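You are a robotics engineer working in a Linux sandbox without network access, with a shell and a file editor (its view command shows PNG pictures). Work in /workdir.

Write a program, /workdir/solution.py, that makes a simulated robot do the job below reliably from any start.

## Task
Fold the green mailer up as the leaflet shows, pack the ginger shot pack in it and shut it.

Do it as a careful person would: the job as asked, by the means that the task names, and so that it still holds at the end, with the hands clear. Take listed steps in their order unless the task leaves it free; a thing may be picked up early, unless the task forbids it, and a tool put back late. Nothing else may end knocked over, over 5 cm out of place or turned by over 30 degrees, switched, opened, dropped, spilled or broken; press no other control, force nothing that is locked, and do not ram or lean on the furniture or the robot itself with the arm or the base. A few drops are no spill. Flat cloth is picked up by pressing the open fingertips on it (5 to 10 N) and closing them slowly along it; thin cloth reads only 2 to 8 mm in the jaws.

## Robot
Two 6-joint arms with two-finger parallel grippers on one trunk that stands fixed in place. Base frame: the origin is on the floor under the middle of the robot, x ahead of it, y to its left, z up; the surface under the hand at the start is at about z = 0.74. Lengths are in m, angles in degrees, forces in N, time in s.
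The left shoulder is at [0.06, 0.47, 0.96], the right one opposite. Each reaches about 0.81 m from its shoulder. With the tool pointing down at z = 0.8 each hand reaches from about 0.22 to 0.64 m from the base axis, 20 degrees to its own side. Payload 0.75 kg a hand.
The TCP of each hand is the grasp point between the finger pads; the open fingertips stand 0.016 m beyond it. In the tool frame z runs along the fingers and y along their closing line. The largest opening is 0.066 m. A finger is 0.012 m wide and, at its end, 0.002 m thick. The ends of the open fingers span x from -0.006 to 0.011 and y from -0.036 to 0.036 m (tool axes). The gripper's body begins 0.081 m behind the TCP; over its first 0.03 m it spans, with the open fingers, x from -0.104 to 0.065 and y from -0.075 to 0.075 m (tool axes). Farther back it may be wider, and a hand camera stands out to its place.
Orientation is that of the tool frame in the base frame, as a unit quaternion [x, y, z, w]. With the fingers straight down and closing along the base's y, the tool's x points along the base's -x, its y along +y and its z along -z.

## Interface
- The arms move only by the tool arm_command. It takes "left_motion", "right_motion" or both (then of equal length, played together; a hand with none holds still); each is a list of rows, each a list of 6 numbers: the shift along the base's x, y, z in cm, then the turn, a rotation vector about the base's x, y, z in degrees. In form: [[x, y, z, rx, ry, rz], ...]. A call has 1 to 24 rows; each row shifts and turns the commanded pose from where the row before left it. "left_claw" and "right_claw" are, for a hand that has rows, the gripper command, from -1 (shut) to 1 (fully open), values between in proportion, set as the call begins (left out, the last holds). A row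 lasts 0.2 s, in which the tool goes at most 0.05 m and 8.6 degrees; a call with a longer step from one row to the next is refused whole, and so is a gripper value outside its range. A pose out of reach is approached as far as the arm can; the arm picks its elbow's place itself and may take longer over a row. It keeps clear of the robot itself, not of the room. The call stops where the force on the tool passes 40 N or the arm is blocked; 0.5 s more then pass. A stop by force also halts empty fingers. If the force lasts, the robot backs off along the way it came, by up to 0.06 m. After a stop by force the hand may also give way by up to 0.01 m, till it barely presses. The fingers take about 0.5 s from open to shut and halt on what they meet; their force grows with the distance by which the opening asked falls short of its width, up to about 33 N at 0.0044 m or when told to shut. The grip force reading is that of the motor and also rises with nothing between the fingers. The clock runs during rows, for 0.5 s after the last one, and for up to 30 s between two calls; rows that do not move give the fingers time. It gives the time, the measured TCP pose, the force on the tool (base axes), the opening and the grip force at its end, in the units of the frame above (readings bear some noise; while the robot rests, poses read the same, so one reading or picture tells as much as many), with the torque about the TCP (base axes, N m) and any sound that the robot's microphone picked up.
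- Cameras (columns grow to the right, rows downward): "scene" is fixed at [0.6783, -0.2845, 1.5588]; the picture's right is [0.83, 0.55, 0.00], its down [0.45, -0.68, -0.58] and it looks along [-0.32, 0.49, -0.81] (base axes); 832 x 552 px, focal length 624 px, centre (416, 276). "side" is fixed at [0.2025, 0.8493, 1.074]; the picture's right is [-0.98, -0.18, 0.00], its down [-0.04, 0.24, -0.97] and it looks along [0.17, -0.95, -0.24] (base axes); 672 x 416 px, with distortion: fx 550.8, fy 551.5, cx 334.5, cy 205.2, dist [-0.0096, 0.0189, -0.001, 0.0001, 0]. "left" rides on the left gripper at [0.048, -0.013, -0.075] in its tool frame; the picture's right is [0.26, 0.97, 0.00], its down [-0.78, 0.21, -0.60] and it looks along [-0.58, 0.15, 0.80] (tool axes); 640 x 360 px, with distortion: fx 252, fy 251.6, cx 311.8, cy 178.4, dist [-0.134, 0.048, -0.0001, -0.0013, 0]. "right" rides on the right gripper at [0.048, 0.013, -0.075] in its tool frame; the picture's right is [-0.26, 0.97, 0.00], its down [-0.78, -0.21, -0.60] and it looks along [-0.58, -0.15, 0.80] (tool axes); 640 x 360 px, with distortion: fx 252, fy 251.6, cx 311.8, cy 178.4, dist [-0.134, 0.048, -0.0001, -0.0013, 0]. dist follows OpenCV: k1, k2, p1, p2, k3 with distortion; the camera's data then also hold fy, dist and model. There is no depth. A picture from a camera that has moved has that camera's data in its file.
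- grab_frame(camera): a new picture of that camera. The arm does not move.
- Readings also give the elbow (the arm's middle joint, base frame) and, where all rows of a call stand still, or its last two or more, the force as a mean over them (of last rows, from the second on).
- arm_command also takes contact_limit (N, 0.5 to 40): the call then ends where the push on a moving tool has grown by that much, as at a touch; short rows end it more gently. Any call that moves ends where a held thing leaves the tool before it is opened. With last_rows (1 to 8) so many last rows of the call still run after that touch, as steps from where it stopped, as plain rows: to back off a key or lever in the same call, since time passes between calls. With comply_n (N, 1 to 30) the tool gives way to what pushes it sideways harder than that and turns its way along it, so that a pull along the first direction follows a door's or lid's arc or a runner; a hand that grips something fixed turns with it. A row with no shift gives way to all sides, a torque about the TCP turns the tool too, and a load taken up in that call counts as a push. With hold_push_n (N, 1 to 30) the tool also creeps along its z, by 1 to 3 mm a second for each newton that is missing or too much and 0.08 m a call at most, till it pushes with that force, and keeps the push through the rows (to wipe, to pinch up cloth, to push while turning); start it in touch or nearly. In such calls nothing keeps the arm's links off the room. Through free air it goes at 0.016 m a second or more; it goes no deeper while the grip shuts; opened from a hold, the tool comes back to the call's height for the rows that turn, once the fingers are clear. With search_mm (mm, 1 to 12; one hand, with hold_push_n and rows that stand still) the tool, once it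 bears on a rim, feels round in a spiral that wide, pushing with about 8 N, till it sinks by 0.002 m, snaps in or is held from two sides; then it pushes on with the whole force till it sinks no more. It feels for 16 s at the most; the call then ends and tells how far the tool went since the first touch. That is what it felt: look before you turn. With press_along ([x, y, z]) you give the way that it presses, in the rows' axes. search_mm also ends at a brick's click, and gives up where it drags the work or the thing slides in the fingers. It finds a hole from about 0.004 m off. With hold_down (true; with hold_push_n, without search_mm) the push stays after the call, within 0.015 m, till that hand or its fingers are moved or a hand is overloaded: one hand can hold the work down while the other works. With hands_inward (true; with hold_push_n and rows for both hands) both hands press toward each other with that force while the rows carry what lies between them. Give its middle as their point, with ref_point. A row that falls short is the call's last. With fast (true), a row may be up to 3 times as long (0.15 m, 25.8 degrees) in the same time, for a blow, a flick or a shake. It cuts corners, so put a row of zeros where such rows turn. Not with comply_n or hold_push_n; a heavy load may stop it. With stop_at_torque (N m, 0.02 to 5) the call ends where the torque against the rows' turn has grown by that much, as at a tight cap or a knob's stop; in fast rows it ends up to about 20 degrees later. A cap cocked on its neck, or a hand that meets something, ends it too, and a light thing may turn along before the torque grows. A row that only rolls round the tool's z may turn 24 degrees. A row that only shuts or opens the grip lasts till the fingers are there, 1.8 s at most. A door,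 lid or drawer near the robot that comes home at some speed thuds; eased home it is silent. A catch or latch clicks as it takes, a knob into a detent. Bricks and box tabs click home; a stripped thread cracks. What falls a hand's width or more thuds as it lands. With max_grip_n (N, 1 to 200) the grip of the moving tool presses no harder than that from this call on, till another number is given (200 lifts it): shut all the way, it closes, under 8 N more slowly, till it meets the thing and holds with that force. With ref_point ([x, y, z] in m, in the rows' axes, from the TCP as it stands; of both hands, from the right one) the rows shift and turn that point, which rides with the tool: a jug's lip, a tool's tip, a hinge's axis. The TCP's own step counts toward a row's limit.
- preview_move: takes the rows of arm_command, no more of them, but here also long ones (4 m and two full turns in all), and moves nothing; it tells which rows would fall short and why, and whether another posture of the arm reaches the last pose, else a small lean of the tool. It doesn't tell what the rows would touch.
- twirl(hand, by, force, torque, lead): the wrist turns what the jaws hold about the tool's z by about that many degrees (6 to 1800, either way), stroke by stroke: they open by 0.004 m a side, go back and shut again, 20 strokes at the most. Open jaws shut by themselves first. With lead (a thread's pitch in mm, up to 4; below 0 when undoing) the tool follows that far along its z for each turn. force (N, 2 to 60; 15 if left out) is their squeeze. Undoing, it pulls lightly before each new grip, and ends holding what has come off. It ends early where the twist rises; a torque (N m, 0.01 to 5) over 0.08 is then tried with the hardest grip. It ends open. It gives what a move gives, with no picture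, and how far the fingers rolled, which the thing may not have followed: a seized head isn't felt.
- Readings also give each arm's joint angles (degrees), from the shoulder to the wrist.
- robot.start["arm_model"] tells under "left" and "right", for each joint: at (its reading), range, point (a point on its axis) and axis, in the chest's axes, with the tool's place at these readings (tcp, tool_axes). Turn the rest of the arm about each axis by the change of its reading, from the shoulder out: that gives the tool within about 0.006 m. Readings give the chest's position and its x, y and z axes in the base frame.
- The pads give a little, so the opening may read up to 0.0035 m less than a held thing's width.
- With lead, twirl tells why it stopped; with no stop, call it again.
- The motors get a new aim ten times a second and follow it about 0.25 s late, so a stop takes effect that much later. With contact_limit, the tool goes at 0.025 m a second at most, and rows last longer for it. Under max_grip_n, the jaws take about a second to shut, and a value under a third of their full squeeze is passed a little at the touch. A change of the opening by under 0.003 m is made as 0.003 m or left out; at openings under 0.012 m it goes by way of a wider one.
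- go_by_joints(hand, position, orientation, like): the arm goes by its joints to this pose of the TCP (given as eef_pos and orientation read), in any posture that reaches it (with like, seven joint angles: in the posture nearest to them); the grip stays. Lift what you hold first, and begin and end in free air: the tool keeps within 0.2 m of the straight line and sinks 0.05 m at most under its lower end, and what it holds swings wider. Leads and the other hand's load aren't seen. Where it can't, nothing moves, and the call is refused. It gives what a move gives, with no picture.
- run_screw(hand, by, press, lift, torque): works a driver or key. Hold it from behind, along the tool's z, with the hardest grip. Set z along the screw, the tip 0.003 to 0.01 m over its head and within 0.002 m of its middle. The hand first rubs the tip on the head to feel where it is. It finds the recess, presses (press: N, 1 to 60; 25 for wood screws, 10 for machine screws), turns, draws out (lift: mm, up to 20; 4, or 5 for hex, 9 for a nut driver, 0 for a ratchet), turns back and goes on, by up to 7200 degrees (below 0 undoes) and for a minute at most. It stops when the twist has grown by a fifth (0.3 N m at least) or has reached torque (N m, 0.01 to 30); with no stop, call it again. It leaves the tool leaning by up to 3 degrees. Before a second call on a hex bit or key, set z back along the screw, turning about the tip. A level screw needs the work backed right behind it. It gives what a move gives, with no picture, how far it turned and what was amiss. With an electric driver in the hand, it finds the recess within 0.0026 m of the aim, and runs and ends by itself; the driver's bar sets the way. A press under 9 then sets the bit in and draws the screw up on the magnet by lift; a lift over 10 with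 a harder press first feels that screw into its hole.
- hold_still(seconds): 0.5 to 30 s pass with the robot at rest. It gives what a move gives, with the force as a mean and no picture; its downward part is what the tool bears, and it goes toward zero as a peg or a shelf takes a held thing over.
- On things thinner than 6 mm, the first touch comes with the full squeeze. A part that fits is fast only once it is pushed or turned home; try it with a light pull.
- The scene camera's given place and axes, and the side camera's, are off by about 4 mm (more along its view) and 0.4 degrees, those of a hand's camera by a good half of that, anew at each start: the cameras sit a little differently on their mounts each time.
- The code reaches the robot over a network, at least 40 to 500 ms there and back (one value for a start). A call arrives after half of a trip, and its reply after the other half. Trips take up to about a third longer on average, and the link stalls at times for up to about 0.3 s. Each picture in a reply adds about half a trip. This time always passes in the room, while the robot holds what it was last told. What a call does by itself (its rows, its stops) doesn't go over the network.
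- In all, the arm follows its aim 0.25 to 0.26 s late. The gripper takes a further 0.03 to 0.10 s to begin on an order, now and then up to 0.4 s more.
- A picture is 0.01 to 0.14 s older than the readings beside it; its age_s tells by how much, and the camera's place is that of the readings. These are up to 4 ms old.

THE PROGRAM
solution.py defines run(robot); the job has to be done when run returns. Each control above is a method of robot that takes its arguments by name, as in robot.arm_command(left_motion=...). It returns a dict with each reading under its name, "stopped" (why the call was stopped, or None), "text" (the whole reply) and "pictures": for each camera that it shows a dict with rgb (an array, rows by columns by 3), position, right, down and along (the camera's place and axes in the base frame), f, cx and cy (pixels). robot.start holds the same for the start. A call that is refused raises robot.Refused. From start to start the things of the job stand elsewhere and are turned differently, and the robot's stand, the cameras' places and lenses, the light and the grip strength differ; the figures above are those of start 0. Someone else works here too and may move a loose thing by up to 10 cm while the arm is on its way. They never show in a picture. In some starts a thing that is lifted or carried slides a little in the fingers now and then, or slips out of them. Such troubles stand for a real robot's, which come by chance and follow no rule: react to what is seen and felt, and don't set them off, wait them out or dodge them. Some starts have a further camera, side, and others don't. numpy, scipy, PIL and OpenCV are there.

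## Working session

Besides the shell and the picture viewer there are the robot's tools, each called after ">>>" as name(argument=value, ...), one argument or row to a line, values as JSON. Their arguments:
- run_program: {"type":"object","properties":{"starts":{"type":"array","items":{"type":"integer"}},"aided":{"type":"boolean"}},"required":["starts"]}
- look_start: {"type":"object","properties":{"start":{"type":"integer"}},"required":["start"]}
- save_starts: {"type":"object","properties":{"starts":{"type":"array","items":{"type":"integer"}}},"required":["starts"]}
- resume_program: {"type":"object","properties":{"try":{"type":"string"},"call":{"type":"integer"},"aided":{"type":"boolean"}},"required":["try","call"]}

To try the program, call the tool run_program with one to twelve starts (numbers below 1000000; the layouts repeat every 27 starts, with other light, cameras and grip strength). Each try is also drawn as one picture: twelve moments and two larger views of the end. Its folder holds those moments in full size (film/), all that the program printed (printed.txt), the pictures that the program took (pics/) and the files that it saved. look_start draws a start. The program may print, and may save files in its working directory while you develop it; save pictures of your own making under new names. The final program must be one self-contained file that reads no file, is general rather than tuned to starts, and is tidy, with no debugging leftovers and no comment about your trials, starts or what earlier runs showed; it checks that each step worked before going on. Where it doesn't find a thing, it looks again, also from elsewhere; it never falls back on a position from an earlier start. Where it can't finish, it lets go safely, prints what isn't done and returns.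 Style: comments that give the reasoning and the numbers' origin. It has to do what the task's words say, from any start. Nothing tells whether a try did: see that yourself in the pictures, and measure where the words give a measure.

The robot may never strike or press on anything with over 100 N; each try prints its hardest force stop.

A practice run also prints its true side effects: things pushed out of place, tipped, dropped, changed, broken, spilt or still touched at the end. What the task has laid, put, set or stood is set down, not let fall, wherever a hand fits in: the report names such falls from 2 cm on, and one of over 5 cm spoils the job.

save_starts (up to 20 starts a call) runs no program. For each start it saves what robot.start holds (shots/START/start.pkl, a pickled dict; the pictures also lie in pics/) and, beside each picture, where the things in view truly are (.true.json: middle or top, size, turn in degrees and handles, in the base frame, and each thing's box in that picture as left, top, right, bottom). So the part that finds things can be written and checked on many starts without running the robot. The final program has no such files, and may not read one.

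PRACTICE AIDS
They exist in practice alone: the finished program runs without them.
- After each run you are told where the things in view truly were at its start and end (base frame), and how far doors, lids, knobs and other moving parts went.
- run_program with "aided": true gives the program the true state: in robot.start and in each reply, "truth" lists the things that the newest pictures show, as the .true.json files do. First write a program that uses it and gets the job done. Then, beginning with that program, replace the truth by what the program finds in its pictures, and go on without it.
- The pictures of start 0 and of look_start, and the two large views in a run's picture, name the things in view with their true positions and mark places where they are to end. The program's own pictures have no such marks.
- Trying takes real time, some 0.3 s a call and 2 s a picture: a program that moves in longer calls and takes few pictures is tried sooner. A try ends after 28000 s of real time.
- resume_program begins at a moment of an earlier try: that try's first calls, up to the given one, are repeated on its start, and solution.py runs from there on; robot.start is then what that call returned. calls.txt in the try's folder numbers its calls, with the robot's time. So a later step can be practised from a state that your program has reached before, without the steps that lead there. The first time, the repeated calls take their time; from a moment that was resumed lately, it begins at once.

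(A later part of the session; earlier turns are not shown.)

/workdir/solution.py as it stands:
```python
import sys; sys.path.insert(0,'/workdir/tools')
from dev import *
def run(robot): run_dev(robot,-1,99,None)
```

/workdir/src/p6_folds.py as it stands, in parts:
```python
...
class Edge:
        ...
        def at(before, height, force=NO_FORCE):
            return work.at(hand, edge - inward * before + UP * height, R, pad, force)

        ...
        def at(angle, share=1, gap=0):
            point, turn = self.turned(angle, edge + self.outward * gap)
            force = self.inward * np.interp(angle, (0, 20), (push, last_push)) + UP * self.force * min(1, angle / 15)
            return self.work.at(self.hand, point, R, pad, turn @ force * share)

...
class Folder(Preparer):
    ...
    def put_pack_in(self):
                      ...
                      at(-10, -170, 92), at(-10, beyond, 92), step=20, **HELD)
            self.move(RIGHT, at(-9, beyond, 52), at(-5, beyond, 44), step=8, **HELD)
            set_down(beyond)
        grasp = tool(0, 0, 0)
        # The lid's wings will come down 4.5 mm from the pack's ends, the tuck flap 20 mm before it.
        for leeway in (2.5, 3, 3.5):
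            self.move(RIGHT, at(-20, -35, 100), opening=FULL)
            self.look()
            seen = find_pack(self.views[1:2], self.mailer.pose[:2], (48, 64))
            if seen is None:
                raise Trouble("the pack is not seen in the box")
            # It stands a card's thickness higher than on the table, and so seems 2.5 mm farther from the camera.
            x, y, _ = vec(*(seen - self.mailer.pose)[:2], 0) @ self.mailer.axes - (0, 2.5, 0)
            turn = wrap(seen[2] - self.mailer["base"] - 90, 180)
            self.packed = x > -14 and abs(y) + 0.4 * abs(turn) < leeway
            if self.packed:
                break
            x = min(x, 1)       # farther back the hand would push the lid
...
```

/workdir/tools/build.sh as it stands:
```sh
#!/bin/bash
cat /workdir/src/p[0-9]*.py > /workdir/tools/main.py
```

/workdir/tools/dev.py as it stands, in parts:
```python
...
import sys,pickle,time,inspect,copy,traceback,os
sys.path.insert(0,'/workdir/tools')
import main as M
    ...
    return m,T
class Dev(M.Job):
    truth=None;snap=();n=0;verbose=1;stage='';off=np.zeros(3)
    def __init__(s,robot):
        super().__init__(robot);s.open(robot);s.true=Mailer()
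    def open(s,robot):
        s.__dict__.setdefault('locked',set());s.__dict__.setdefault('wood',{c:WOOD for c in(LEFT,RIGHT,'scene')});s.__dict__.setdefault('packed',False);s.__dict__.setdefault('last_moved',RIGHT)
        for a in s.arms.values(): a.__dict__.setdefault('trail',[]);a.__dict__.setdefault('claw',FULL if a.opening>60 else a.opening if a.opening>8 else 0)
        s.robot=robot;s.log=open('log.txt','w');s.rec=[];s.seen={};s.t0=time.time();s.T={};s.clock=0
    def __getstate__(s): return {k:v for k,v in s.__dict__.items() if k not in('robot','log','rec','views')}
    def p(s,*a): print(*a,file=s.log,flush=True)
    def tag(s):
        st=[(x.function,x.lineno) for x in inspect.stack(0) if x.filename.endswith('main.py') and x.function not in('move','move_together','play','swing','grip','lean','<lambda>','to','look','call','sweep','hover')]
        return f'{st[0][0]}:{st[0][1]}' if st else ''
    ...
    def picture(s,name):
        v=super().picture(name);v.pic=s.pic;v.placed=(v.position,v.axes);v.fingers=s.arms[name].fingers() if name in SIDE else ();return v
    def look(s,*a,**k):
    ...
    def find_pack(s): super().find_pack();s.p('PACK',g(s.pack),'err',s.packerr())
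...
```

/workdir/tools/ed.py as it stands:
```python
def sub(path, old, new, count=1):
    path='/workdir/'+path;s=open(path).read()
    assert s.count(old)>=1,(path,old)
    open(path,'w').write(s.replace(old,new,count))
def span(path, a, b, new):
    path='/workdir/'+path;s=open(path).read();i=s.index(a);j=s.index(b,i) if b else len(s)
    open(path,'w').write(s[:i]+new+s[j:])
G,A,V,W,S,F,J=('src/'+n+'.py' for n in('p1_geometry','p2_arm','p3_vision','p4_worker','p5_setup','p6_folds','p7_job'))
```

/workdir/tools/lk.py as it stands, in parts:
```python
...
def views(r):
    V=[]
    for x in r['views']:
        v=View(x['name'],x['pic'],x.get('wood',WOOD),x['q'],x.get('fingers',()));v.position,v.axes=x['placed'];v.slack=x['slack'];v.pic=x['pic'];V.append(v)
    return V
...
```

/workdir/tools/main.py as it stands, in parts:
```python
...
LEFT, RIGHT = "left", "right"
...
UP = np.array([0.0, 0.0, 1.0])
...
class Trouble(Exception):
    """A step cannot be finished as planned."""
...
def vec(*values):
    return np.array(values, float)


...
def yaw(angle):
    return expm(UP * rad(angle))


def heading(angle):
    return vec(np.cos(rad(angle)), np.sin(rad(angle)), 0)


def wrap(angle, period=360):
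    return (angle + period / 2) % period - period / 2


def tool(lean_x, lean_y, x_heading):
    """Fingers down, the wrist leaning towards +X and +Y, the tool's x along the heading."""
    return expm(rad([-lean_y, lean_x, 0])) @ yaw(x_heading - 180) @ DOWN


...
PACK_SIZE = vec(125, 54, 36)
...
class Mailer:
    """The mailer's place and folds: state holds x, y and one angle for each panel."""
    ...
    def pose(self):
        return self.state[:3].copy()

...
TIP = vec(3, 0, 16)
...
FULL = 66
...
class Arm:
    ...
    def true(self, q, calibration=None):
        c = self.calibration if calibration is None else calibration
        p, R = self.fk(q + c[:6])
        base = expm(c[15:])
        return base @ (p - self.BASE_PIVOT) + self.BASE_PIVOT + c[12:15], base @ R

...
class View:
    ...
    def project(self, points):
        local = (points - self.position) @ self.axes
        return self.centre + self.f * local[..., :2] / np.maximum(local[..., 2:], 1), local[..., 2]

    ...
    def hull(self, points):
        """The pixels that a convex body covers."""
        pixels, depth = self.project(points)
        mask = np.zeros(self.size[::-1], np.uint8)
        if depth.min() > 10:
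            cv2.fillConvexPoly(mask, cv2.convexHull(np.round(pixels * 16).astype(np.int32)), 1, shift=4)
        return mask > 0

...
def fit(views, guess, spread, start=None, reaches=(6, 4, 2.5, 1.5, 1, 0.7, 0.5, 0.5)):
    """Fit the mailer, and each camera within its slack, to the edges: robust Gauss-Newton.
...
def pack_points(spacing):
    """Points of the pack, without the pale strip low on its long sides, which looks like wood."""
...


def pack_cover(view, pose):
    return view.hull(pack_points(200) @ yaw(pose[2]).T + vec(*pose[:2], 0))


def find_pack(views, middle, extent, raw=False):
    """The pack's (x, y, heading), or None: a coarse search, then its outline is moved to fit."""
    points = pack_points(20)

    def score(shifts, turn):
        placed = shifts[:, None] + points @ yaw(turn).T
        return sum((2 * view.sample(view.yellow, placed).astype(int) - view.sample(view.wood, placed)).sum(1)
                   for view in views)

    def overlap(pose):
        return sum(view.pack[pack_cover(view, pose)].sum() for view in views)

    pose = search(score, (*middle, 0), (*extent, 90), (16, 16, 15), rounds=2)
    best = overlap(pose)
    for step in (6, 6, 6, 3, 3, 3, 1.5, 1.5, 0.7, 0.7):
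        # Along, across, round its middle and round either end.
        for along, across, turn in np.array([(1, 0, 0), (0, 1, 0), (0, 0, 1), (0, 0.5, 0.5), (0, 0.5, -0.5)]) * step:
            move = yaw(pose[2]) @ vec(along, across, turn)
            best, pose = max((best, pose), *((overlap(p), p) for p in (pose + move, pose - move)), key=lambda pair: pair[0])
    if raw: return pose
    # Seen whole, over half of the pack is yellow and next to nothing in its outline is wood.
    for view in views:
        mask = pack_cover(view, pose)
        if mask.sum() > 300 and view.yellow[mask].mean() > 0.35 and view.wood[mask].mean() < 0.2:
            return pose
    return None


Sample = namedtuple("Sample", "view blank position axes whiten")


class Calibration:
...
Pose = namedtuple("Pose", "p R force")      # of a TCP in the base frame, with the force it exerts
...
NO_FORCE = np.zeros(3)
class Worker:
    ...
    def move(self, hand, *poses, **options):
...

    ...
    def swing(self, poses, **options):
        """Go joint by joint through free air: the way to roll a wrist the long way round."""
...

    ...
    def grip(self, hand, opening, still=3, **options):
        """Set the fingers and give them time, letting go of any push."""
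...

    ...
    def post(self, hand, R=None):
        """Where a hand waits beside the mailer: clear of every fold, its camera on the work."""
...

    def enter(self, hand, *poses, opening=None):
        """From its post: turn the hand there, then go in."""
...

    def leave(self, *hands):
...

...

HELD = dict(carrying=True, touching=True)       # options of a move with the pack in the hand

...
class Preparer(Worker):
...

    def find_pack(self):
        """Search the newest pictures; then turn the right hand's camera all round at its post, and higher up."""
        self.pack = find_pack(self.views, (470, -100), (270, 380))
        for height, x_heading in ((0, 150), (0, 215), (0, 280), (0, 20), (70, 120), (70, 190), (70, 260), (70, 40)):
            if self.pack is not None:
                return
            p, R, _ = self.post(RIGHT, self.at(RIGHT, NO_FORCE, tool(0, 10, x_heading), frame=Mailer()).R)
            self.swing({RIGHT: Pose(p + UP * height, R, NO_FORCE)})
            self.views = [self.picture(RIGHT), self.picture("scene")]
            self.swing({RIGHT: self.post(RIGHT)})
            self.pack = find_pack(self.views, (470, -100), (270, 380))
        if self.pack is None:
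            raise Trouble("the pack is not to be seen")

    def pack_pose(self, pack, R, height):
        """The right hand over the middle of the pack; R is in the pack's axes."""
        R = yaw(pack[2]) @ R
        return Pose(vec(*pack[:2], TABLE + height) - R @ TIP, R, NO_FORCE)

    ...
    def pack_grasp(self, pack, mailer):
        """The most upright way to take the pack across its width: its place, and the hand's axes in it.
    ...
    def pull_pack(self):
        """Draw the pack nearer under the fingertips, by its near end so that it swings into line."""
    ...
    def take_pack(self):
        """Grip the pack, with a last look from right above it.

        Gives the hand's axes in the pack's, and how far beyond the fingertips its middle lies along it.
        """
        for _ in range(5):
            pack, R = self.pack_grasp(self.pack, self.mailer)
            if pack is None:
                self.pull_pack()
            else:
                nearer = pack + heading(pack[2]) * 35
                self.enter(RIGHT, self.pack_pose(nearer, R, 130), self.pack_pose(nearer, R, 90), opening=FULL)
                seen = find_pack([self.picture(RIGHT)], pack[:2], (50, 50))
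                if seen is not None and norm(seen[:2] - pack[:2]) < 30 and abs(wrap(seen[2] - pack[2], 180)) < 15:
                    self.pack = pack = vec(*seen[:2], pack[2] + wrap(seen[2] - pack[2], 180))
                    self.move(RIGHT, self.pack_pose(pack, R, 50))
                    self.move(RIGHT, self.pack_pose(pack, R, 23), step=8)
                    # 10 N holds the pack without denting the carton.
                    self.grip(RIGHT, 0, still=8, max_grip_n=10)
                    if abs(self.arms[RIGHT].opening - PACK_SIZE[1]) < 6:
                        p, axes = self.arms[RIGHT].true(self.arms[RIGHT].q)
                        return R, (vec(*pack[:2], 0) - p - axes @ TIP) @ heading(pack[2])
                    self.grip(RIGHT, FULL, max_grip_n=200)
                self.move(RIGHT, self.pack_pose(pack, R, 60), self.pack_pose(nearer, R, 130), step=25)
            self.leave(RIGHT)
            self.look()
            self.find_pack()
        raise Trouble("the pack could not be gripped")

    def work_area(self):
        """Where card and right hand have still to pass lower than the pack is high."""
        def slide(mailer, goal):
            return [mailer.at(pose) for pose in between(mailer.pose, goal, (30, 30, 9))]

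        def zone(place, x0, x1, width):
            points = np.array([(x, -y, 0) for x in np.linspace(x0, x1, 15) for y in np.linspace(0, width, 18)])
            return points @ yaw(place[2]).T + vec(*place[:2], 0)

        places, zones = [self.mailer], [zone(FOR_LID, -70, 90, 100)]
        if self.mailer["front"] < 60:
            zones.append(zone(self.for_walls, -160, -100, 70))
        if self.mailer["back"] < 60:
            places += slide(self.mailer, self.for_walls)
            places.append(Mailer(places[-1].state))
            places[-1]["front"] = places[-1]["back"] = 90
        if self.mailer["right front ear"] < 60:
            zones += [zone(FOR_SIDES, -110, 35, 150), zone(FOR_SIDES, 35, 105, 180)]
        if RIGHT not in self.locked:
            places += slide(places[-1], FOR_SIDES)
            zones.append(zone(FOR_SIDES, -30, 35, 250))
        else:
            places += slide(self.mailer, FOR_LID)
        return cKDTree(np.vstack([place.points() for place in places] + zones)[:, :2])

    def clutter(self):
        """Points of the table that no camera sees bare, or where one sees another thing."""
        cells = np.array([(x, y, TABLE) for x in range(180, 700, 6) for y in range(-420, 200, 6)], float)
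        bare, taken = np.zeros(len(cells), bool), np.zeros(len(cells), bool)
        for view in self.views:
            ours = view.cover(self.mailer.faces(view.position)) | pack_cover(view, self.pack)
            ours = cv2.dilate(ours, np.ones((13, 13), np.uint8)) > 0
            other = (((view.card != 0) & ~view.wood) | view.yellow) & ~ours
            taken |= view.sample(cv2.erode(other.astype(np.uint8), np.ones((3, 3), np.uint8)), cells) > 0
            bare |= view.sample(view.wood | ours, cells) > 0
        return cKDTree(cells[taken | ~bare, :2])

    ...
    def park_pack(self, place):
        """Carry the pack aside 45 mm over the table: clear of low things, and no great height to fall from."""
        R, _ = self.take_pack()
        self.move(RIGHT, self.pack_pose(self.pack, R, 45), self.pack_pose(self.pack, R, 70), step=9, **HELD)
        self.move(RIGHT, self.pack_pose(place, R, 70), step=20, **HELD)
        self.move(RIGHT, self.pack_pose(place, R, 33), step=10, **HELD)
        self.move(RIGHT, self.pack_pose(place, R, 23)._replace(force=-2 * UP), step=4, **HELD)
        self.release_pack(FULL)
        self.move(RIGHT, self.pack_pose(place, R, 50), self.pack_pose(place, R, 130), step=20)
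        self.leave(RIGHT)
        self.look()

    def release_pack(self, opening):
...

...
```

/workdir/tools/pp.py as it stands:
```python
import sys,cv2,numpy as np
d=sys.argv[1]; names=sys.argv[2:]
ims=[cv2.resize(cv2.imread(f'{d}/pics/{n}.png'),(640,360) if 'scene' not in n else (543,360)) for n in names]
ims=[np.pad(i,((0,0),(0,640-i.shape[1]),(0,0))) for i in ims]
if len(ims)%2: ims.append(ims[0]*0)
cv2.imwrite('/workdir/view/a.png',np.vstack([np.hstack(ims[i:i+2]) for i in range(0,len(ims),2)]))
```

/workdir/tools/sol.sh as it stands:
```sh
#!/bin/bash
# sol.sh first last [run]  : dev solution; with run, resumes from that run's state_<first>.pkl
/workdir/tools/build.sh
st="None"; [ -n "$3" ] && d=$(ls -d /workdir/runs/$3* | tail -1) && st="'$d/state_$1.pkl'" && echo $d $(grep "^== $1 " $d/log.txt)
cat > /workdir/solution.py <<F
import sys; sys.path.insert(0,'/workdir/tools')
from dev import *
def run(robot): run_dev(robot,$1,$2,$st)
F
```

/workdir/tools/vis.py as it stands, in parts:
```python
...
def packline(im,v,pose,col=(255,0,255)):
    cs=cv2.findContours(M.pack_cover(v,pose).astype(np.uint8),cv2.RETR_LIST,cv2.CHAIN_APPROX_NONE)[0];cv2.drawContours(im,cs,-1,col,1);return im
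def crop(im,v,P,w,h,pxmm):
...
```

```bash
cd /workdir; cat > /tmp/e.py <<'E'
import sys;sys.path.insert(0,'/workdir/tools')
from ed import *
sub(V,'''def pack_cover(view, pose):
    return view.hull(pack_points(200) @ yaw(pose[2]).T + vec(*pose[:2], 0))
''','''def pack_corners(pose):
    return pack_points(200) @ yaw(pose[2]).T + vec(*pose[:2], 0)


def pack_shown(views, pose):
    """The share of the pack's outline that yellow fills in the best view, less wood's share in the worst.

    It is 0.5 to 0.75 where the pack is seen whole, and under 0.3 for a sliver or another yellow thing.
    """
    shares = [(0, 0)]
    for view in views:
        mask = view.hull(pack_corners(pose))
        if mask.sum() > 300:
            area = cv2.contourArea(cv2.convexHull(view.project(pack_corners(pose))[0].astype(np.float32)))
            shares.append((view.yellow[mask].sum() / area, view.wood[mask].sum() / area))
    return np.max(shares, 0) @ (1, -1)


def same_place(a, b):
    return norm(a[:2] - b[:2]) < 30 and abs(wrap(a[2] - b[2], 180)) < 15
''')
sub(V,'''"""The pack's (x, y, heading), or None: a coarse search, then its outline is moved to fit."""''','''"""The pack's (x, y, heading) and how well it shows there: a coarse search, then its outline is moved to fit."""''')
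sub(V,'view.pack[pack_cover(view, pose)].sum()','view.pack[view.hull(pack_corners(pose))].sum()')
span(V,'    # Seen whole, over half of the pack','\n\nSample =','    return pose, pack_shown(views, pose)\n')
sub(S,'| pack_cover(view, self.pack)','| view.hull(pack_corners(self.pack))')
span(S,'    def find_pack(self):','    def pack_pose','''    def find_pack(self):
        """Search the newest pictures; while too little of it shows, turn the right hand's camera round at its post."""
        pack, shown = find_pack(self.views, *TABLE_AREA)
        if shown > 0.1 and self.pack is not None and same_place(pack, self.pack):
            return
        for height, x_heading in ((0, 150), (0, 215), (0, 280), (0, 20), (70, 120), (70, 190), (70, 260), (70, 40)):
            if shown > 0.4:
                break
            p, R, _ = self.post(RIGHT, self.at(RIGHT, NO_FORCE, tool(0, 10, x_heading), frame=Mailer()).R)
            self.swing({RIGHT: Pose(p + UP * height, R, NO_FORCE)})
            self.views = self.views + [self.picture(RIGHT), self.picture("scene")]
            self.swing({RIGHT: self.post(RIGHT)})
            pack, shown = find_pack(self.views, *TABLE_AREA)
        if shown < 0.25:
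            raise Trouble("the pack is not to be seen")
        self.pack = pack

''')
sub(S,'''HELD = dict(''','''TABLE_AREA = (470, -100), (270, 380)            # where the pack is looked for: middle and half size
HELD = dict(''')
span(S,'        for _ in range(5):\n            pack, R = self.pack_grasp','    def work_area','''        for _ in range(5):
            pack, R = self.pack_grasp(self.pack, self.mailer)
            shown = 0
            if pack is None:
                self.pull_pack()
            else:
                nearer = pack + heading(pack[2]) * 35
                self.enter(RIGHT, self.pack_pose(nearer, R, 130), self.pack_pose(nearer, R, 90), opening=FULL)
                seen, shown = find_pack([self.picture(RIGHT)], pack[:2], (80, 80))
                if shown > 0.25 and same_place(seen, pack):
                    self.pack = pack = vec(*seen[:2], pack[2] + wrap(seen[2] - pack[2], 180))
                    self.move(RIGHT, self.pack_pose(pack, R, 50))
                    self.move(RIGHT, self.pack_pose(pack, R, 23), step=8)
                    # 10 N holds the pack without denting the carton.
                    self.grip(RIGHT, 0, still=8, max_grip_n=10)
                    if abs(self.arms[RIGHT].opening - PACK_SIZE[1]) < 6:
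                        p, axes = self.arms[RIGHT].true(self.arms[RIGHT].q)
                        return R, (vec(*pack[:2], 0) - p - axes @ TIP) @ heading(pack[2])
                    self.grip(RIGHT, FULL, max_grip_n=200)
                    shown = 0
                self.move(RIGHT, self.pack_pose(pack, R, 60), self.pack_pose(nearer, R, 130), step=25)
            self.leave(RIGHT)
            self.look()
            # If it lay otherwise than expected, the near picture tells best how.
            self.pack = seen if shown > 0.4 else None
            if self.pack is None:
                self.find_pack()
        raise Trouble("the pack could not be gripped")

''')
sub(F,'''            seen = find_pack(self.views[1:2], self.mailer.pose[:2], (48, 64))
            if seen is None:''','''            seen, shown = find_pack(self.views[1:2], self.mailer.pose[:2], (48, 64))
            if shown < 0.25:''')
sub('tools/vis.py','M.pack_cover(v,pose)','v.hull(M.pack_corners(pose))')
sub('tools/dev.py','class Dev(M.Job):','''_fp=M.find_pack;SHOWN=[]
def _logged(*a): r=_fp(*a);SHOWN.append(f'{r[1]:.2f}');return r
M.find_pack=_logged
class Dev(M.Job):''')
sub('tools/dev.py',"    def p(s,*a): print(*a,file=s.log,flush=True)","    def p(s,*a):\n        if SHOWN: print('  SHOWN',s.n,s.tag(),*SHOWN,file=s.log);SHOWN.clear()\n        print(*a,file=s.log,flush=True)")
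E
python3 /tmp/e.py; sed -n 1,215p src/p6_folds.py
```

```text
# ---------------------------------------------------------------- folding
#
# What the numbers rest on: a crease yields at about 12 degrees under 1 N m for each metre of its
# length, and keeps half of the angle it was taken to, or 0.6 of it if held there for 5 s. So a
# wall that is to stand at 85 degrees is taken to 145. That moment would slide or tip the light
# mailer, so the other hand always holds it.

class Edge:
    """A point on a flat panel's edge, which a finger takes up round the crease."""

    def __init__(self, work, hand, crease, outward, point, inward, force):
        self.work, self.hand = work, hand
        self.crease, self.point = vec(*crease, CARD / 2), vec(*point, 0)
        self.outward, self.inward = heading(outward), heading(inward)
        self.force = force      # what bends the crease from this point

    def turned(self, angle, point):
        turn = expm(np.cross(self.outward, UP) * rad(angle))
        return self.crease + turn @ (point - self.crease), turn

    def finger(self, R, opening):
        """The tip's corners of the finger that has the edge on its inner side."""
        return tip_corners(opening, (1 if R[:, 1] @ self.inward < 0 else -1) if opening else 0)

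    def catch(self, R, push):
        """Set an open finger on the table and its pad against the edge. Gives the touch and the pad's point."""
        work, hand, inward = self.work, self.hand, self.inward
        corners = self.finger(R, FULL)
        pad = leading(R, inward, corners)
        edge = self.point + UP * ((R @ pad)[2] - (corners @ R.T)[:, 2].min())

        def at(before, height, force=NO_FORCE):
            return work.at(hand, edge - inward * before + UP * height, R, pad, force)

        work.move(hand, at(22, 45), step=28, turn=7, opening=FULL)
        work.move(hand, at(20, 15))
        work.move(hand, at(14, 5), step=5)
        work.move(hand, at(9, 0, -6 * UP), step=4)
        work.move(hand, at(0, 0, 3 * inward - 6 * UP), at(0, 0, max(push + 1, 10) * inward - 5 * UP), step=3)
        return edge + inward * np.clip((work.where(hand, pad) - edge) @ inward, -3, 1), pad

    def lift(self, R, top, push, last_push):
        """Raise the edge by the pad's friction, so that the crease keeps a gap to get a finger into."""
        edge, pad = self.catch(R, push)

        def at(angle, share=1, gap=0):
            point, turn = self.turned(angle, edge + self.outward * gap)
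            force = self.inward * np.interp(angle, (0, 20), (push, last_push)) + UP * self.force * min(1, angle / 15)
            return self.work.at(self.hand, point, R, pad, turn @ force * share)

        # It starts slowly, since the pad slips off an edge that is jerked.
        self.work.move(self.hand, *map(at, top * np.linspace(0, 1, 23)[1:] ** 1.5))
        self.work.move(self.hand, at(top * 0.9, 0, 2), at(top * 0.6, 0, 6), at(top * 0.3, 0, 10))

    def use(self, opening, table):
        """How the finger lies under the panel. Rows: angle, the tool's leans and heading, depth, offset."""
        self.opening, self.table = opening, table

    def under(self, angle, share=0, gap=0):
        *lean, depth, offset = lookup(angle, self.table)
        R, corners = tool(*lean), self.finger(tool(*lean), self.opening)
        facing = -self.outward * np.sin(rad(max(angle, 60))) + UP * min(np.cos(rad(angle)), 0)
        pad = leading(R, facing, corners)
        point, turn = self.turned(angle, self.point + self.outward * gap + np.cross(UP, self.outward) * offset)
        # The edge rides on the finger's face while that is steeper than the panel, else the tip bears.
        slope = deg(np.arccos(-R[:, 2] @ self.outward)) + (0 if self.opening else 21)
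        steeper = rad(max(angle, slope))
        point = point - depth * (self.outward * np.cos(steeper) + UP * np.sin(steeper))
        point[2] = max(point[2], 1 + (R @ pad)[2] - (tip_corners(self.opening) @ R.T)[:, 2].min())
        lever = (self.point - self.crease) @ self.outward
        force = turn @ (UP + self.inward * np.tan(rad(np.clip(slope - angle, 0, 50)))) * self.force * share
        force *= lever / (lever - depth)
        return self.work.at(self.hand, point, R, pad, force)

    def get_under(self, angle):
        work, hand, beside = self.work, self.hand, self.under(angle, gap=12)
        work.move(hand, beside._replace(p=beside.p + UP * 30), step=28, turn=7, opening=self.opening)
        work.move(hand, beside, step=8)
        work.move(hand, self.under(angle), self.under(angle, 0.6), step=4)

    def sweep(self, angles, share=0, gap=0, step=10):
        way = [angle for a, b in zip(angles, angles[1:]) for angle in np.linspace(a, b, int(abs(b - a) / 8) + 2)[1:]]
        self.work.move(self.hand, *(self.under(angle, share, gap) for angle in way), step=step, touching=True)


class Folder(Preparer):
    """The folds, one method for each."""

    def hover(self, hand, pose, opening):
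        """Go to a pose just short of the work and look, since the mailer may have been moved meanwhile."""
        before = self.mailer.pose
        self.enter(hand, pose(), opening=opening)
        self.look()
        if norm(self.mailer.pose - before) > 15:
            raise Trouble("the mailer has been moved")

    def hold_down(self, hand, x, y, R, force, opening=0):
        """Press a panel that stays flat onto the table."""
        lowest = leading(R, -UP, tip_corners(opening))

        def at(z, push=0):
            return self.at(hand, (x, y, z), R, lowest, -UP * push)

        self.hover(hand, lambda: at(80), opening)
        self.move(hand, at(60), at(20))
        self.move(hand, at(7), step=6)
        self.move(hand, at(3, force), step=3)

    def lift_off(self, hand, shift=(0, 10, 80)):
        self.move(hand, self.now(hand, UP * 10), self.now(hand, shift))

    def raise_edge(self, name, edge, R, top, push, last_push, least):
        """Lift a flat panel till it stays up by the least angle.

        The pad slips if it presses too little, and also if it presses so hard that the mailer gives way.
        """
        for extra in (0, 1.5, 3, -1.5):
            if self.mailer[name] >= least:
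                return
            edge.lift(R, top, push + extra, last_push + extra)
            self.expect(name, least, 6)
            self.move(edge.hand, self.now(edge.hand, UP * 45 - edge.inward * 15))
            self.look()
        if self.mailer[name] < least:
            raise Trouble(f"the {name} wall does not come off the table")

    def let_spring_back(self, wall):
        """Beyond 135 degrees the ears' edges meet the side flaps. They may hook there, and take a while to creep free."""
        self.leave(LEFT, RIGHT)
        for _ in range(4):
            self.expect(wall, 98, 16)
            for hand in SIDE:
                self.expect(f"{hand} {wall} ear", -4, 5)
            self.look(shift=8)
            if self.mailer[wall] < 100:
                return
            self.wait(20)

    def fold_front(self):
        R = tool(-8, 3, 270)
        self.enter(RIGHT, self.at(RIGHT, (-110, 75, 80), R), opening=FULL)
        self.hold_down(LEFT, 27, -8, tool(27, 24, 225), 22)
        self.lean(LEFT, (-7, 0, -22))
        self.look()
        edge = Edge(self, RIGHT, (-WALL_X, 0), 180, (-100.3, 30), 0, 4)
        self.raise_edge("front", edge, R, 38, 9.5, 10, least=4.5)
        self.lean(LEFT, (-3, 0, -20))
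        edge.use(26, [(20, -20, 14, 270, 7, 0), (45, -20, 14, 270, 8, 0), (80, -18, 16, 270, 12, 0),
                      (110, -18, 18, 270, 10, 0), (150, -18, 20, 270, 9, 0)])
        edge.get_under(self.mailer["front"])
        edge.sweep([self.mailer["front"], 142], share=1)
        self.expect("front", 80, 15)
        self.wait(8)
        edge.sweep([142, 100], step=15)
        edge.sweep([100, 80], gap=4)
        self.move(RIGHT, self.now(RIGHT, (-5, 20, 45)))
        self.lift_off(LEFT, (30, 40, 80))
        self.let_spring_back("front")

    def start_back(self):
        """Back wall and lid rise as one. They are taken by a wing's corner, which the left hand reaches."""
        R = tool(0, 18, 118)
        self.enter(LEFT, self.at(LEFT, (170, 170, 120), R), opening=FULL)
        self.hold_down(RIGHT, -22, 15, tool(4, 16, 270), 15, opening=FULL)
        self.look()
        edge = Edge(self, LEFT, (WALL_X, 0), 0, (189, 93), 195, 1.8)
        # A hard push along the lid would buckle it, and so would a finger that went deep before the edge can slide on it.
        self.raise_edge("back", edge, R, 44, 8, 7, least=3)
        edge.use(FULL, [(40, 0, 18, 118, 9, 0), (65, 2, 18, 106, 15, 0), (90, 5, 18, 92, 17, 0)])
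        edge.get_under(self.mailer["back"])
        edge.sweep([self.mailer["back"], 88], share=1)
        self.expect("back", 36, 12)
        self.expect("lid", 1, 3)
        self.expect("left wing", 1, 3)
        edge.sweep([88, 60], gap=2)
        edge.sweep([60, 40], gap=12)
        self.move(LEFT, self.now(LEFT, (0, 60, 10)))
        self.lift_off(RIGHT)

    def fold_back(self):
        """Push the lid over from behind; past 126 degrees the tip slides down to spare the lid's crease."""
        self.hold_down(RIGHT, -15, 165, tool(-12, 25, 110), 18)
        self.look()
        edge, angle = Edge(self, LEFT, (WALL_X, 0), 0, (244, 40), 180, 1.2), self.mailer["back"]
        edge.use(0, [(40, 12, 18, 150, 17, 0), (70, 24, 14, 170, 17, 0), (95, 28, 12, 180, 20, -25),
                     (126, 16, 12, 180, 25, -35), (131, 16, 12, 180, 95, -35), (136, 16, 12, 180, 152, -30),
                     (170, 8, 12, 180, 152, -30)])
        beside = edge.under(angle, gap=25)
        self.enter(LEFT, beside._replace(p=beside.p + self.mailer.axes @ vec(0, 110, 40)), opening=0)
        edge.get_under(angle)
        edge.sweep([angle, 126, 131, 136, 151], share=1)
        self.expect("back", 84, 15)
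        self.wait(8)
        edge.sweep([151, 136], step=15)
        self.move(LEFT, *(self.at(LEFT, point, tool(*lean, 180)) for point, lean in (
            ((50, 15, 40), (28, 10)), ((75, 25, 50), (32, 10)), ((115, 60, 70), (28, 15)), ((90, 190, 110), (10, 15)))))
        self.lift_off(RIGHT)
        self.let_spring_back("back")

    def pinch_front(self, hand, y, R, z=16, opening=40):
        """Take the front wall between the fingers, low down. Gives that pose for any place of the mailer."""
        def at(z, x=-WALL_X, frame=None):
            return self.at(hand, (x, y, z), R, frame=frame)

        self.hover(hand, lambda: at(85, -58), opening)
        self.move(hand, at(70, -58), at(z, -56))
        self.move(hand, at(z), opening=0, still=3, touching=True)
        if not 0.5 < self.arms[hand].opening < 8:
            raise Trouble("the front wall is not between the fingers")
        self.expect("front", 89, 3)
        return lambda pose: at(z, frame=self.mailer.at(pose))

    def release_front(self, hand, opening=40):
        self.lean(hand, NO_FORCE)
        self.grip(hand, opening)
```

```bash
cd /workdir; cat > /tmp/e.py <<'E'
import sys;sys.path.insert(0,'/workdir/tools')
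from ed import *
sub(S,"if shown > 0.1 and self.pack is not None and same_place(pack, self.pack):\n            return","if 0.1 < shown < 0.4 and self.pack is not None and same_place(pack, self.pack):\n            return      # partly hidden, but where it was just now")
sub(S,'''        self.release_pack(FULL)
''','''        self.release_pack(FULL)
        self.pack = place
''')
E
python3 /tmp/e.py; tools/sol.sh -1 0; cat solution.py; cat tools/sum.sh
```

```text
import sys; sys.path.insert(0,'/workdir/tools')
from dev import *
def run(robot): run_dev(robot,-1,0,None)
#!/bin/bash
# sum.sh runprefix : troubles, stops, retries and the end state of each start
for d in /workdir/runs/$1*; do
  echo "${d##*/}: $(grep '^== ' $d/log.txt | awk '{printf "%s:%s ",$2,$4}' | sed 's/end:[0-9]* end/end/') lid $(grep -o ' lid=[0-9]*\(/[0-9]*\)\?' $d/log.txt | tail -1) took $(grep -c TOOK $d/log.txt) regrips $(grep -c '^L.*put_pack_in' $d/log.txt)"
  grep "TROUBLE\|thud\|Error\|Trouble:\|STOP.*\(force\|block\|pack\)" $d/log.txt | cut -c1-140 | sed 's/^/      /'
done
```

>>> run_program(
  starts=[172,216],
  aided=true,
)

```text
start 172: the program ran to its end; ended at 190 s after 108 calls; force stops 0; side effects: none; picture: runs/082_start172/film.png
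truly, at the start (base frame, m): green mailer middle [0.326, 0.103, 0.741], turned -68.0 degrees; ginger shot pack middle [0.427, -0.116, 0.758], turned 15.0 degrees; green mailer inside top [0.33, 0.104, 0.743], turned -68.0 degrees; green mailer left back ear middle [0.357, 0.23, 0.741], turned to 0.0 degrees (shut 90.0, open 0.0); green mailer back wall middle [0.397, 0.131, 0.741], turned to -0.0 degrees (shut 90.0, open 0.0); green mailer right inner wall middle [0.387, -0.052, 0.741], turned to 0.0 degrees (shut 90.0, open 0.0); green mailer left lid wing middle [0.434, 0.246, 0.741], turned to 0.0 degrees (shut 90.0, open 0.0); green mailer left outer wall middle [0.285, 0.207, 0.741], turned to -0.0 degrees (shut 90.0, open 0.0); green mailer right front ear middle [0.296, -0.025, 0.741], turned to -0.0 degrees (shut 90.0, open 0.0); green mailer right wall top middle [0.378, -0.027, 0.741], turned to 0.0 degrees (shut 90.0, open 0.0); green mailer left wall top middle [0.275, 0.233, 0.741], turned to 0.0 degrees (shut 90.0, open 0.0); green mailer lid middle [0.467, 0.158, 0.741], turned to -0.0 degrees (shut 90.0, open 0.0); green mailer right outer wall middle [0.368, -0.002, 0.741], turned to 0.0 degrees (shut 90.0, open 0.0); green mailer left inner wall middle [0.265, 0.258, 0.741], turned to 0.0 degrees (shut 90.0, open 0.0); green mailer left front ear middle [0.217, 0.175, 0.741], turned to -0.0 degrees (shut 90.0, open 0.0); kale wad middle [0.381, -0.3, 0.764], turned -85.0 degrees
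truly, at the end (base frame, m): green mailer middle [0.351, 0.073, 0.742], turned -54.0 degrees; ginger shot pack middle [0.51, -0.212, 0.758], turned 44.0 degrees; green mailer inside top [0.354, 0.075, 0.743], turned -54.0 degrees; green mailer right front ear middle [0.353, -0.058, 0.742], turned to 0.0 degrees (shut 90.0, open 0.0); green mailer left back ear middle [0.35, 0.204, 0.742], turned to 0.0 degrees (shut 90.0, open 0.0); green mailer left lid wing middle [0.421, 0.238, 0.742], turned to 0.0 degrees (shut 90.0, open 0.0); green mailer left inner wall middle [0.254, 0.209, 0.742], turned to -0.0 degrees (shut 90.0, open 0.0); green mailer left wall top middle [0.27, 0.187, 0.742], turned to 0.2 degrees (shut 90.0, open 0.0); green mailer right inner wall middle [0.448, -0.063, 0.742], turned to -0.0 degrees (shut 90.0, open 0.0); green mailer right wall top middle [0.432, -0.041, 0.742], turned to 0.2 degrees (shut 90.0, open 0.0); green mailer left outer wall middle [0.286, 0.165, 0.741], turned to -0.0 degrees (shut 90.0, open 0.0); green mailer right outer wall middle [0.417, -0.019, 0.741], turned to -0.0 degrees (shut 90.0, open 0.0); kale wad middle [0.381, -0.3, 0.764], turned -85.0 degrees; green mailer front wall middle [0.289, 0.029, 0.742], turned to 0.0 degrees (shut 90.0, open 0.0); pineapple cube middle [0.31, -0.325, 0.764], turned -111.0 degrees; green mailer lid middle [0.475, 0.161, 0.742], turned to 0.0 degrees (shut 90.0, open 0.0)
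truly, parts that move: green mailer left back ear turns from 90 (shut) to 0 (open) degrees: 0 at the start, 0 to 0 on the way, 0 at the end; green mailer back wall turns from 90 (shut) to 0 (open) degrees: -0 at the start, -0 to -0 on the way, -0 at the end; green mailer right inner wall turns from 90 (shut) to 0 (open) degrees: 0 at the start, 0 to 0 on the way, -0 at the end; green mailer left lid wing turns from 90 (shut) to 0 (open) degrees: 0 at the start, 0 to 0 on the way, 0 at the end; green mailer left outer wall turns from 90 (shut) to 0 (open) degrees: -0 at the start, -0 to -0 on the way, -0 at the end; green mailer right front ear turns from 90 (shut) to 0 (open) degrees: -0 at the start, -0 to -0 on the way, 0 at the end; green mailer right wall top turns from 90 (shut) to 0 (open) degrees: 0 at the start, 0 to 0.2 on the way, 0.2 at the end; green mailer left wall top turns from 90 (shut) to 0 (open) degrees: 0 at the start, 0 to 0.2 on the way, 0.2 at the end

start 216: the program ran to its end; ended at 201 s after 97 calls; force stops 0; side effects: none; picture: runs/082_start216/film.png
truly, at the start (base frame, m): green mailer middle [0.283, 0.094, 0.741], turned -70.0 degrees; ginger shot pack middle [0.393, -0.127, 0.758], turned 5.0 degrees; green mailer inside top [0.287, 0.096, 0.743], turned -70.0 degrees; green mailer right inner wall middle [0.341, -0.062, 0.741], turned to 0.0 degrees (shut 90.0, open 0.0); green mailer right wall top middle [0.332, -0.037, 0.741], turned to 0.0 degrees (shut 90.0, open 0.0); kale wad middle [0.381, -0.25, 0.764], turned -85.0 degrees; green mailer right outer wall middle [0.322, -0.011, 0.741], turned to 0.0 degrees (shut 90.0, open 0.0); green mailer right back ear middle [0.391, 0.02, 0.741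], turned to 0.0 degrees (shut 90.0, open 0.0); pineapple cube middle [0.31, -0.275, 0.764], turned -111.0 degrees; green mailer right front ear middle [0.25, -0.032, 0.741], turned to -0.0 degrees (shut 90.0, open 0.0); kale wad middle [0.377, -0.307, 0.764], turned -98.0 degrees; green mailer right lid wing middle [0.459, 0.059, 0.741], turned to 0.0 degrees (shut 90.0, open 0.0); green mailer back wall middle [0.355, 0.121, 0.741], turned to -0.0 degrees (shut 90.0, open 0.0); green mailer left back ear middle [0.316, 0.221, 0.741], turned to 0.0 degrees (shut 90.0, open 0.0); green mailer left outer wall middle [0.244, 0.2, 0.741], turned to -0.0 degrees (shut 90.0, open 0.0); green mailer left wall top middle [0.234, 0.226, 0.741], turned to 0.0 degrees (shut 90.0, open 0.0)
truly, at the end (base frame, m): green mailer middle [0.283, 0.094, 0.741], turned -70.0 degrees; ginger shot pack middle [0.393, -0.127, 0.758], turned 5.0 degrees; green mailer inside top [0.287, 0.096, 0.743], turned -70.0 degrees; pineapple cube middle [0.31, -0.275, 0.764], turned -111.0 degrees; kale wad middle [0.381, -0.25, 0.764], turned -85.0 degrees; kale wad middle [0.377, -0.307, 0.764], turned -98.0 degrees; pineapple cube middle [0.305, -0.335, 0.764], turned -97.0 degrees; small chopping board middle [0.345, -0.335, 0.746], turned -90.0 degrees; kale wad middle [0.385, -0.365, 0.764], turned -110.0 degrees; green mailer left back ear middle [0.316, 0.221, 0.741], turned to 0.0 degrees (shut 90.0, open 0.0); green mailer left lid wing middle [0.393, 0.236, 0.741], turned to 0.0 degrees (shut 90.0, open 0.0); pineapple cube middle [0.313, -0.397, 0.764], turned -95.0 degrees; green mailer left inner wall middle [0.225, 0.251, 0.741], turned to 0.0 degrees (shut 90.0, open 0.0); green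 mailer left wall top middle [0.234, 0.226, 0.741], turned to 0.0 degrees (shut 90.0, open 0.0); ginger nub middle [0.381, -0.42, 0.763], turned -82.0 degrees; green mailer left outer wall middle [0.244, 0.2, 0.741], turned to -0.0 degrees (shut 90.0, open 0.0)
truly, parts that move: green mailer right inner wall turns from 90 (shut) to 0 (open) degrees: 0 at the start, 0 to 0 on the way, 0 at the end; green mailer right wall top turns from 90 (shut) to 0 (open) degrees: 0 at the start, 0 to 0 on the way, 0 at the end; green mailer right outer wall turns from 90 (shut) to 0 (open) degrees: 0 at the start, 0 to 0 on the way, 0 at the end; green mailer right back ear turns from 90 (shut) to 0 (open) degrees: 0 at the start, 0 to 0 on the way, 0 at the end; green mailer right front ear turns from 90 (shut) to 0 (open) degrees: -0 at the start, -0 to -0 on the way, -0 at the end; green mailer right lid wing turns from 90 (shut) to 0 (open) degrees: 0 at the start, 0 to 0 on the way, 0 at the end; green mailer back wall turns from 90 (shut) to 0 (open) degrees: -0 at the start, -0 to -0 on the way, -0 at the end; green mailer left back ear turns from 90 (shut) to 0 (open) degrees: 0 at the start, 0 to 0 on the way, 0 at the end
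```

```bash
cd /workdir; grep -E "CAL|SHOWN|PACK|TOOK|^L|Trouble|==" runs/082_start172/log.txt | cut -c1-150; echo; grep -E "CAL|SHOWN|PACK|TOOK|^L|Trouble|==" runs/082_start216/log.txt | cut -c1-150; ls runs/082_start216/pics/*right.png | head -12; python3 tools/pp.py runs/082_start216 $(ls runs/082_start216/pics/ | grep right.png | sed -n '2,5p' | sed 's/.png//')
```

```text
L 34 calibrate:1009 328,108,22 err -3.8,-3.6,-0.5 doubt 0.002
CAL 11 misfit 0.44 off 2.7,5.0,0.5 
== 0 call 34 clock 62 real 58
  SHOWN 34 bring:1896 0.51
PACK 430,-108,15 err 0.2,2.9,0.3
  SHOWN 38 take_pack:1091 0.72
TOOK 430,-109,-164 err 0.8,3.7,0.7 w 53.3 lean 0 beyond -0.4
L 51 park_pack:1179 328,108,22 err 0.6,-0.1,-0.0 doubt 0.002
  SHOWN 51 bring:1896 0.56
PACK 515,-204,44 err 2.8,2.8,-0.5
L 55 drag_blank:1215 329,108,22 err 0.0,-0.7,-0.0 doubt 0.004
L 64 drag_blank:1227 354,78,36 err 0.2,-0.3,0.1 doubt 0.003
  SHOWN 64 bring:1896 0.50
PACK 515,-204,44 err 2.3,3.2,0.2
L 103 calibrate:1009 352,78,36 err 1.4,-1.0,0.1 doubt 0.003
CAL 28 misfit 0.64 off 1.1,5.3,0.4 
L 108 stand_by:1886 352,78,36 err 0.5,0.3,0.0 doubt 0.003
== end call 108 clock 190 real 167
== end call 108 clock 190 real 167

    raise Trouble("the cameras could not be calibrated")
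main.Trouble: the cameras could not be calibrated
== end call 97 clock 200 real 165
runs/082_start216/pics/000_right.png
runs/082_start216/pics/003_right.png
runs/082_start216/pics/026_right.png
runs/082_start216/pics/028_right.png
runs/082_start216/pics/031_right.png
runs/082_start216/pics/036_right.png
runs/082_start216/pics/039_right.png
runs/082_start216/pics/042_right.png
runs/082_start216/pics/065_right.png
runs/082_start216/pics/067_right.png
runs/082_start216/pics/070_right.png
runs/082_start216/pics/075_right.png
```

View /workdir/view/a.png

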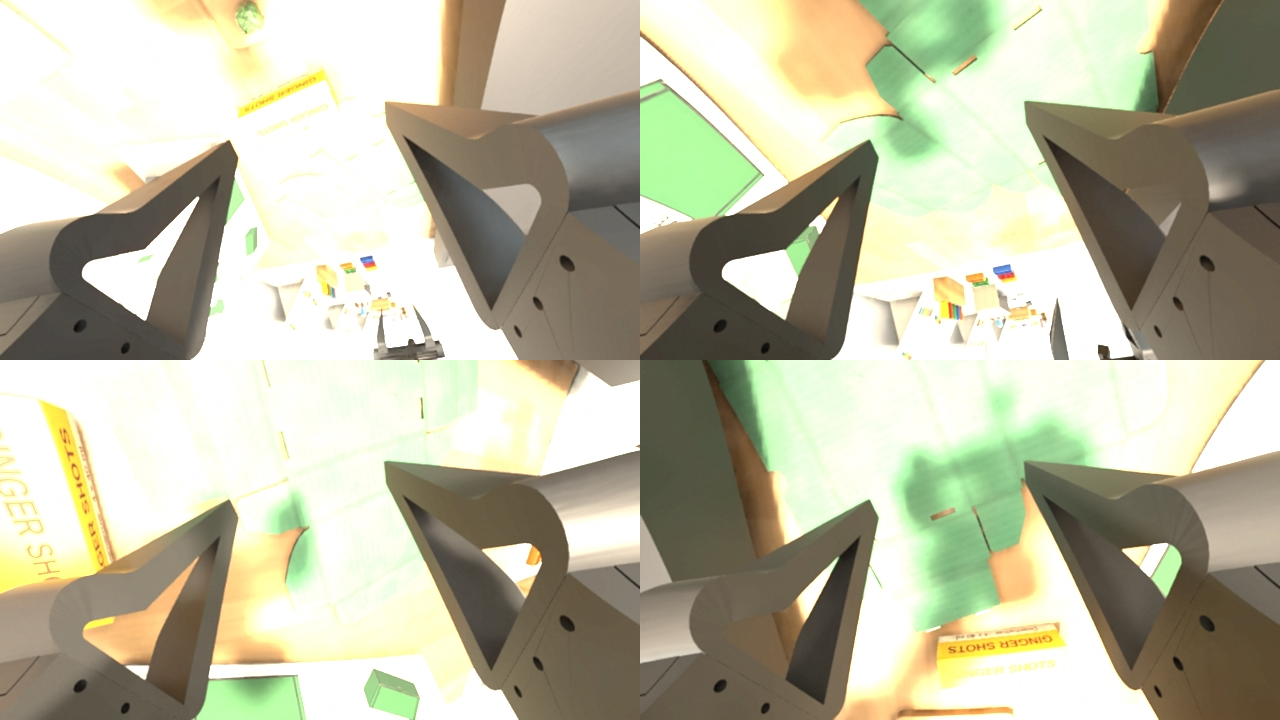

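```bash
cd /workdir; tools/sol.sh -1 99
```

```text
(no output)
```

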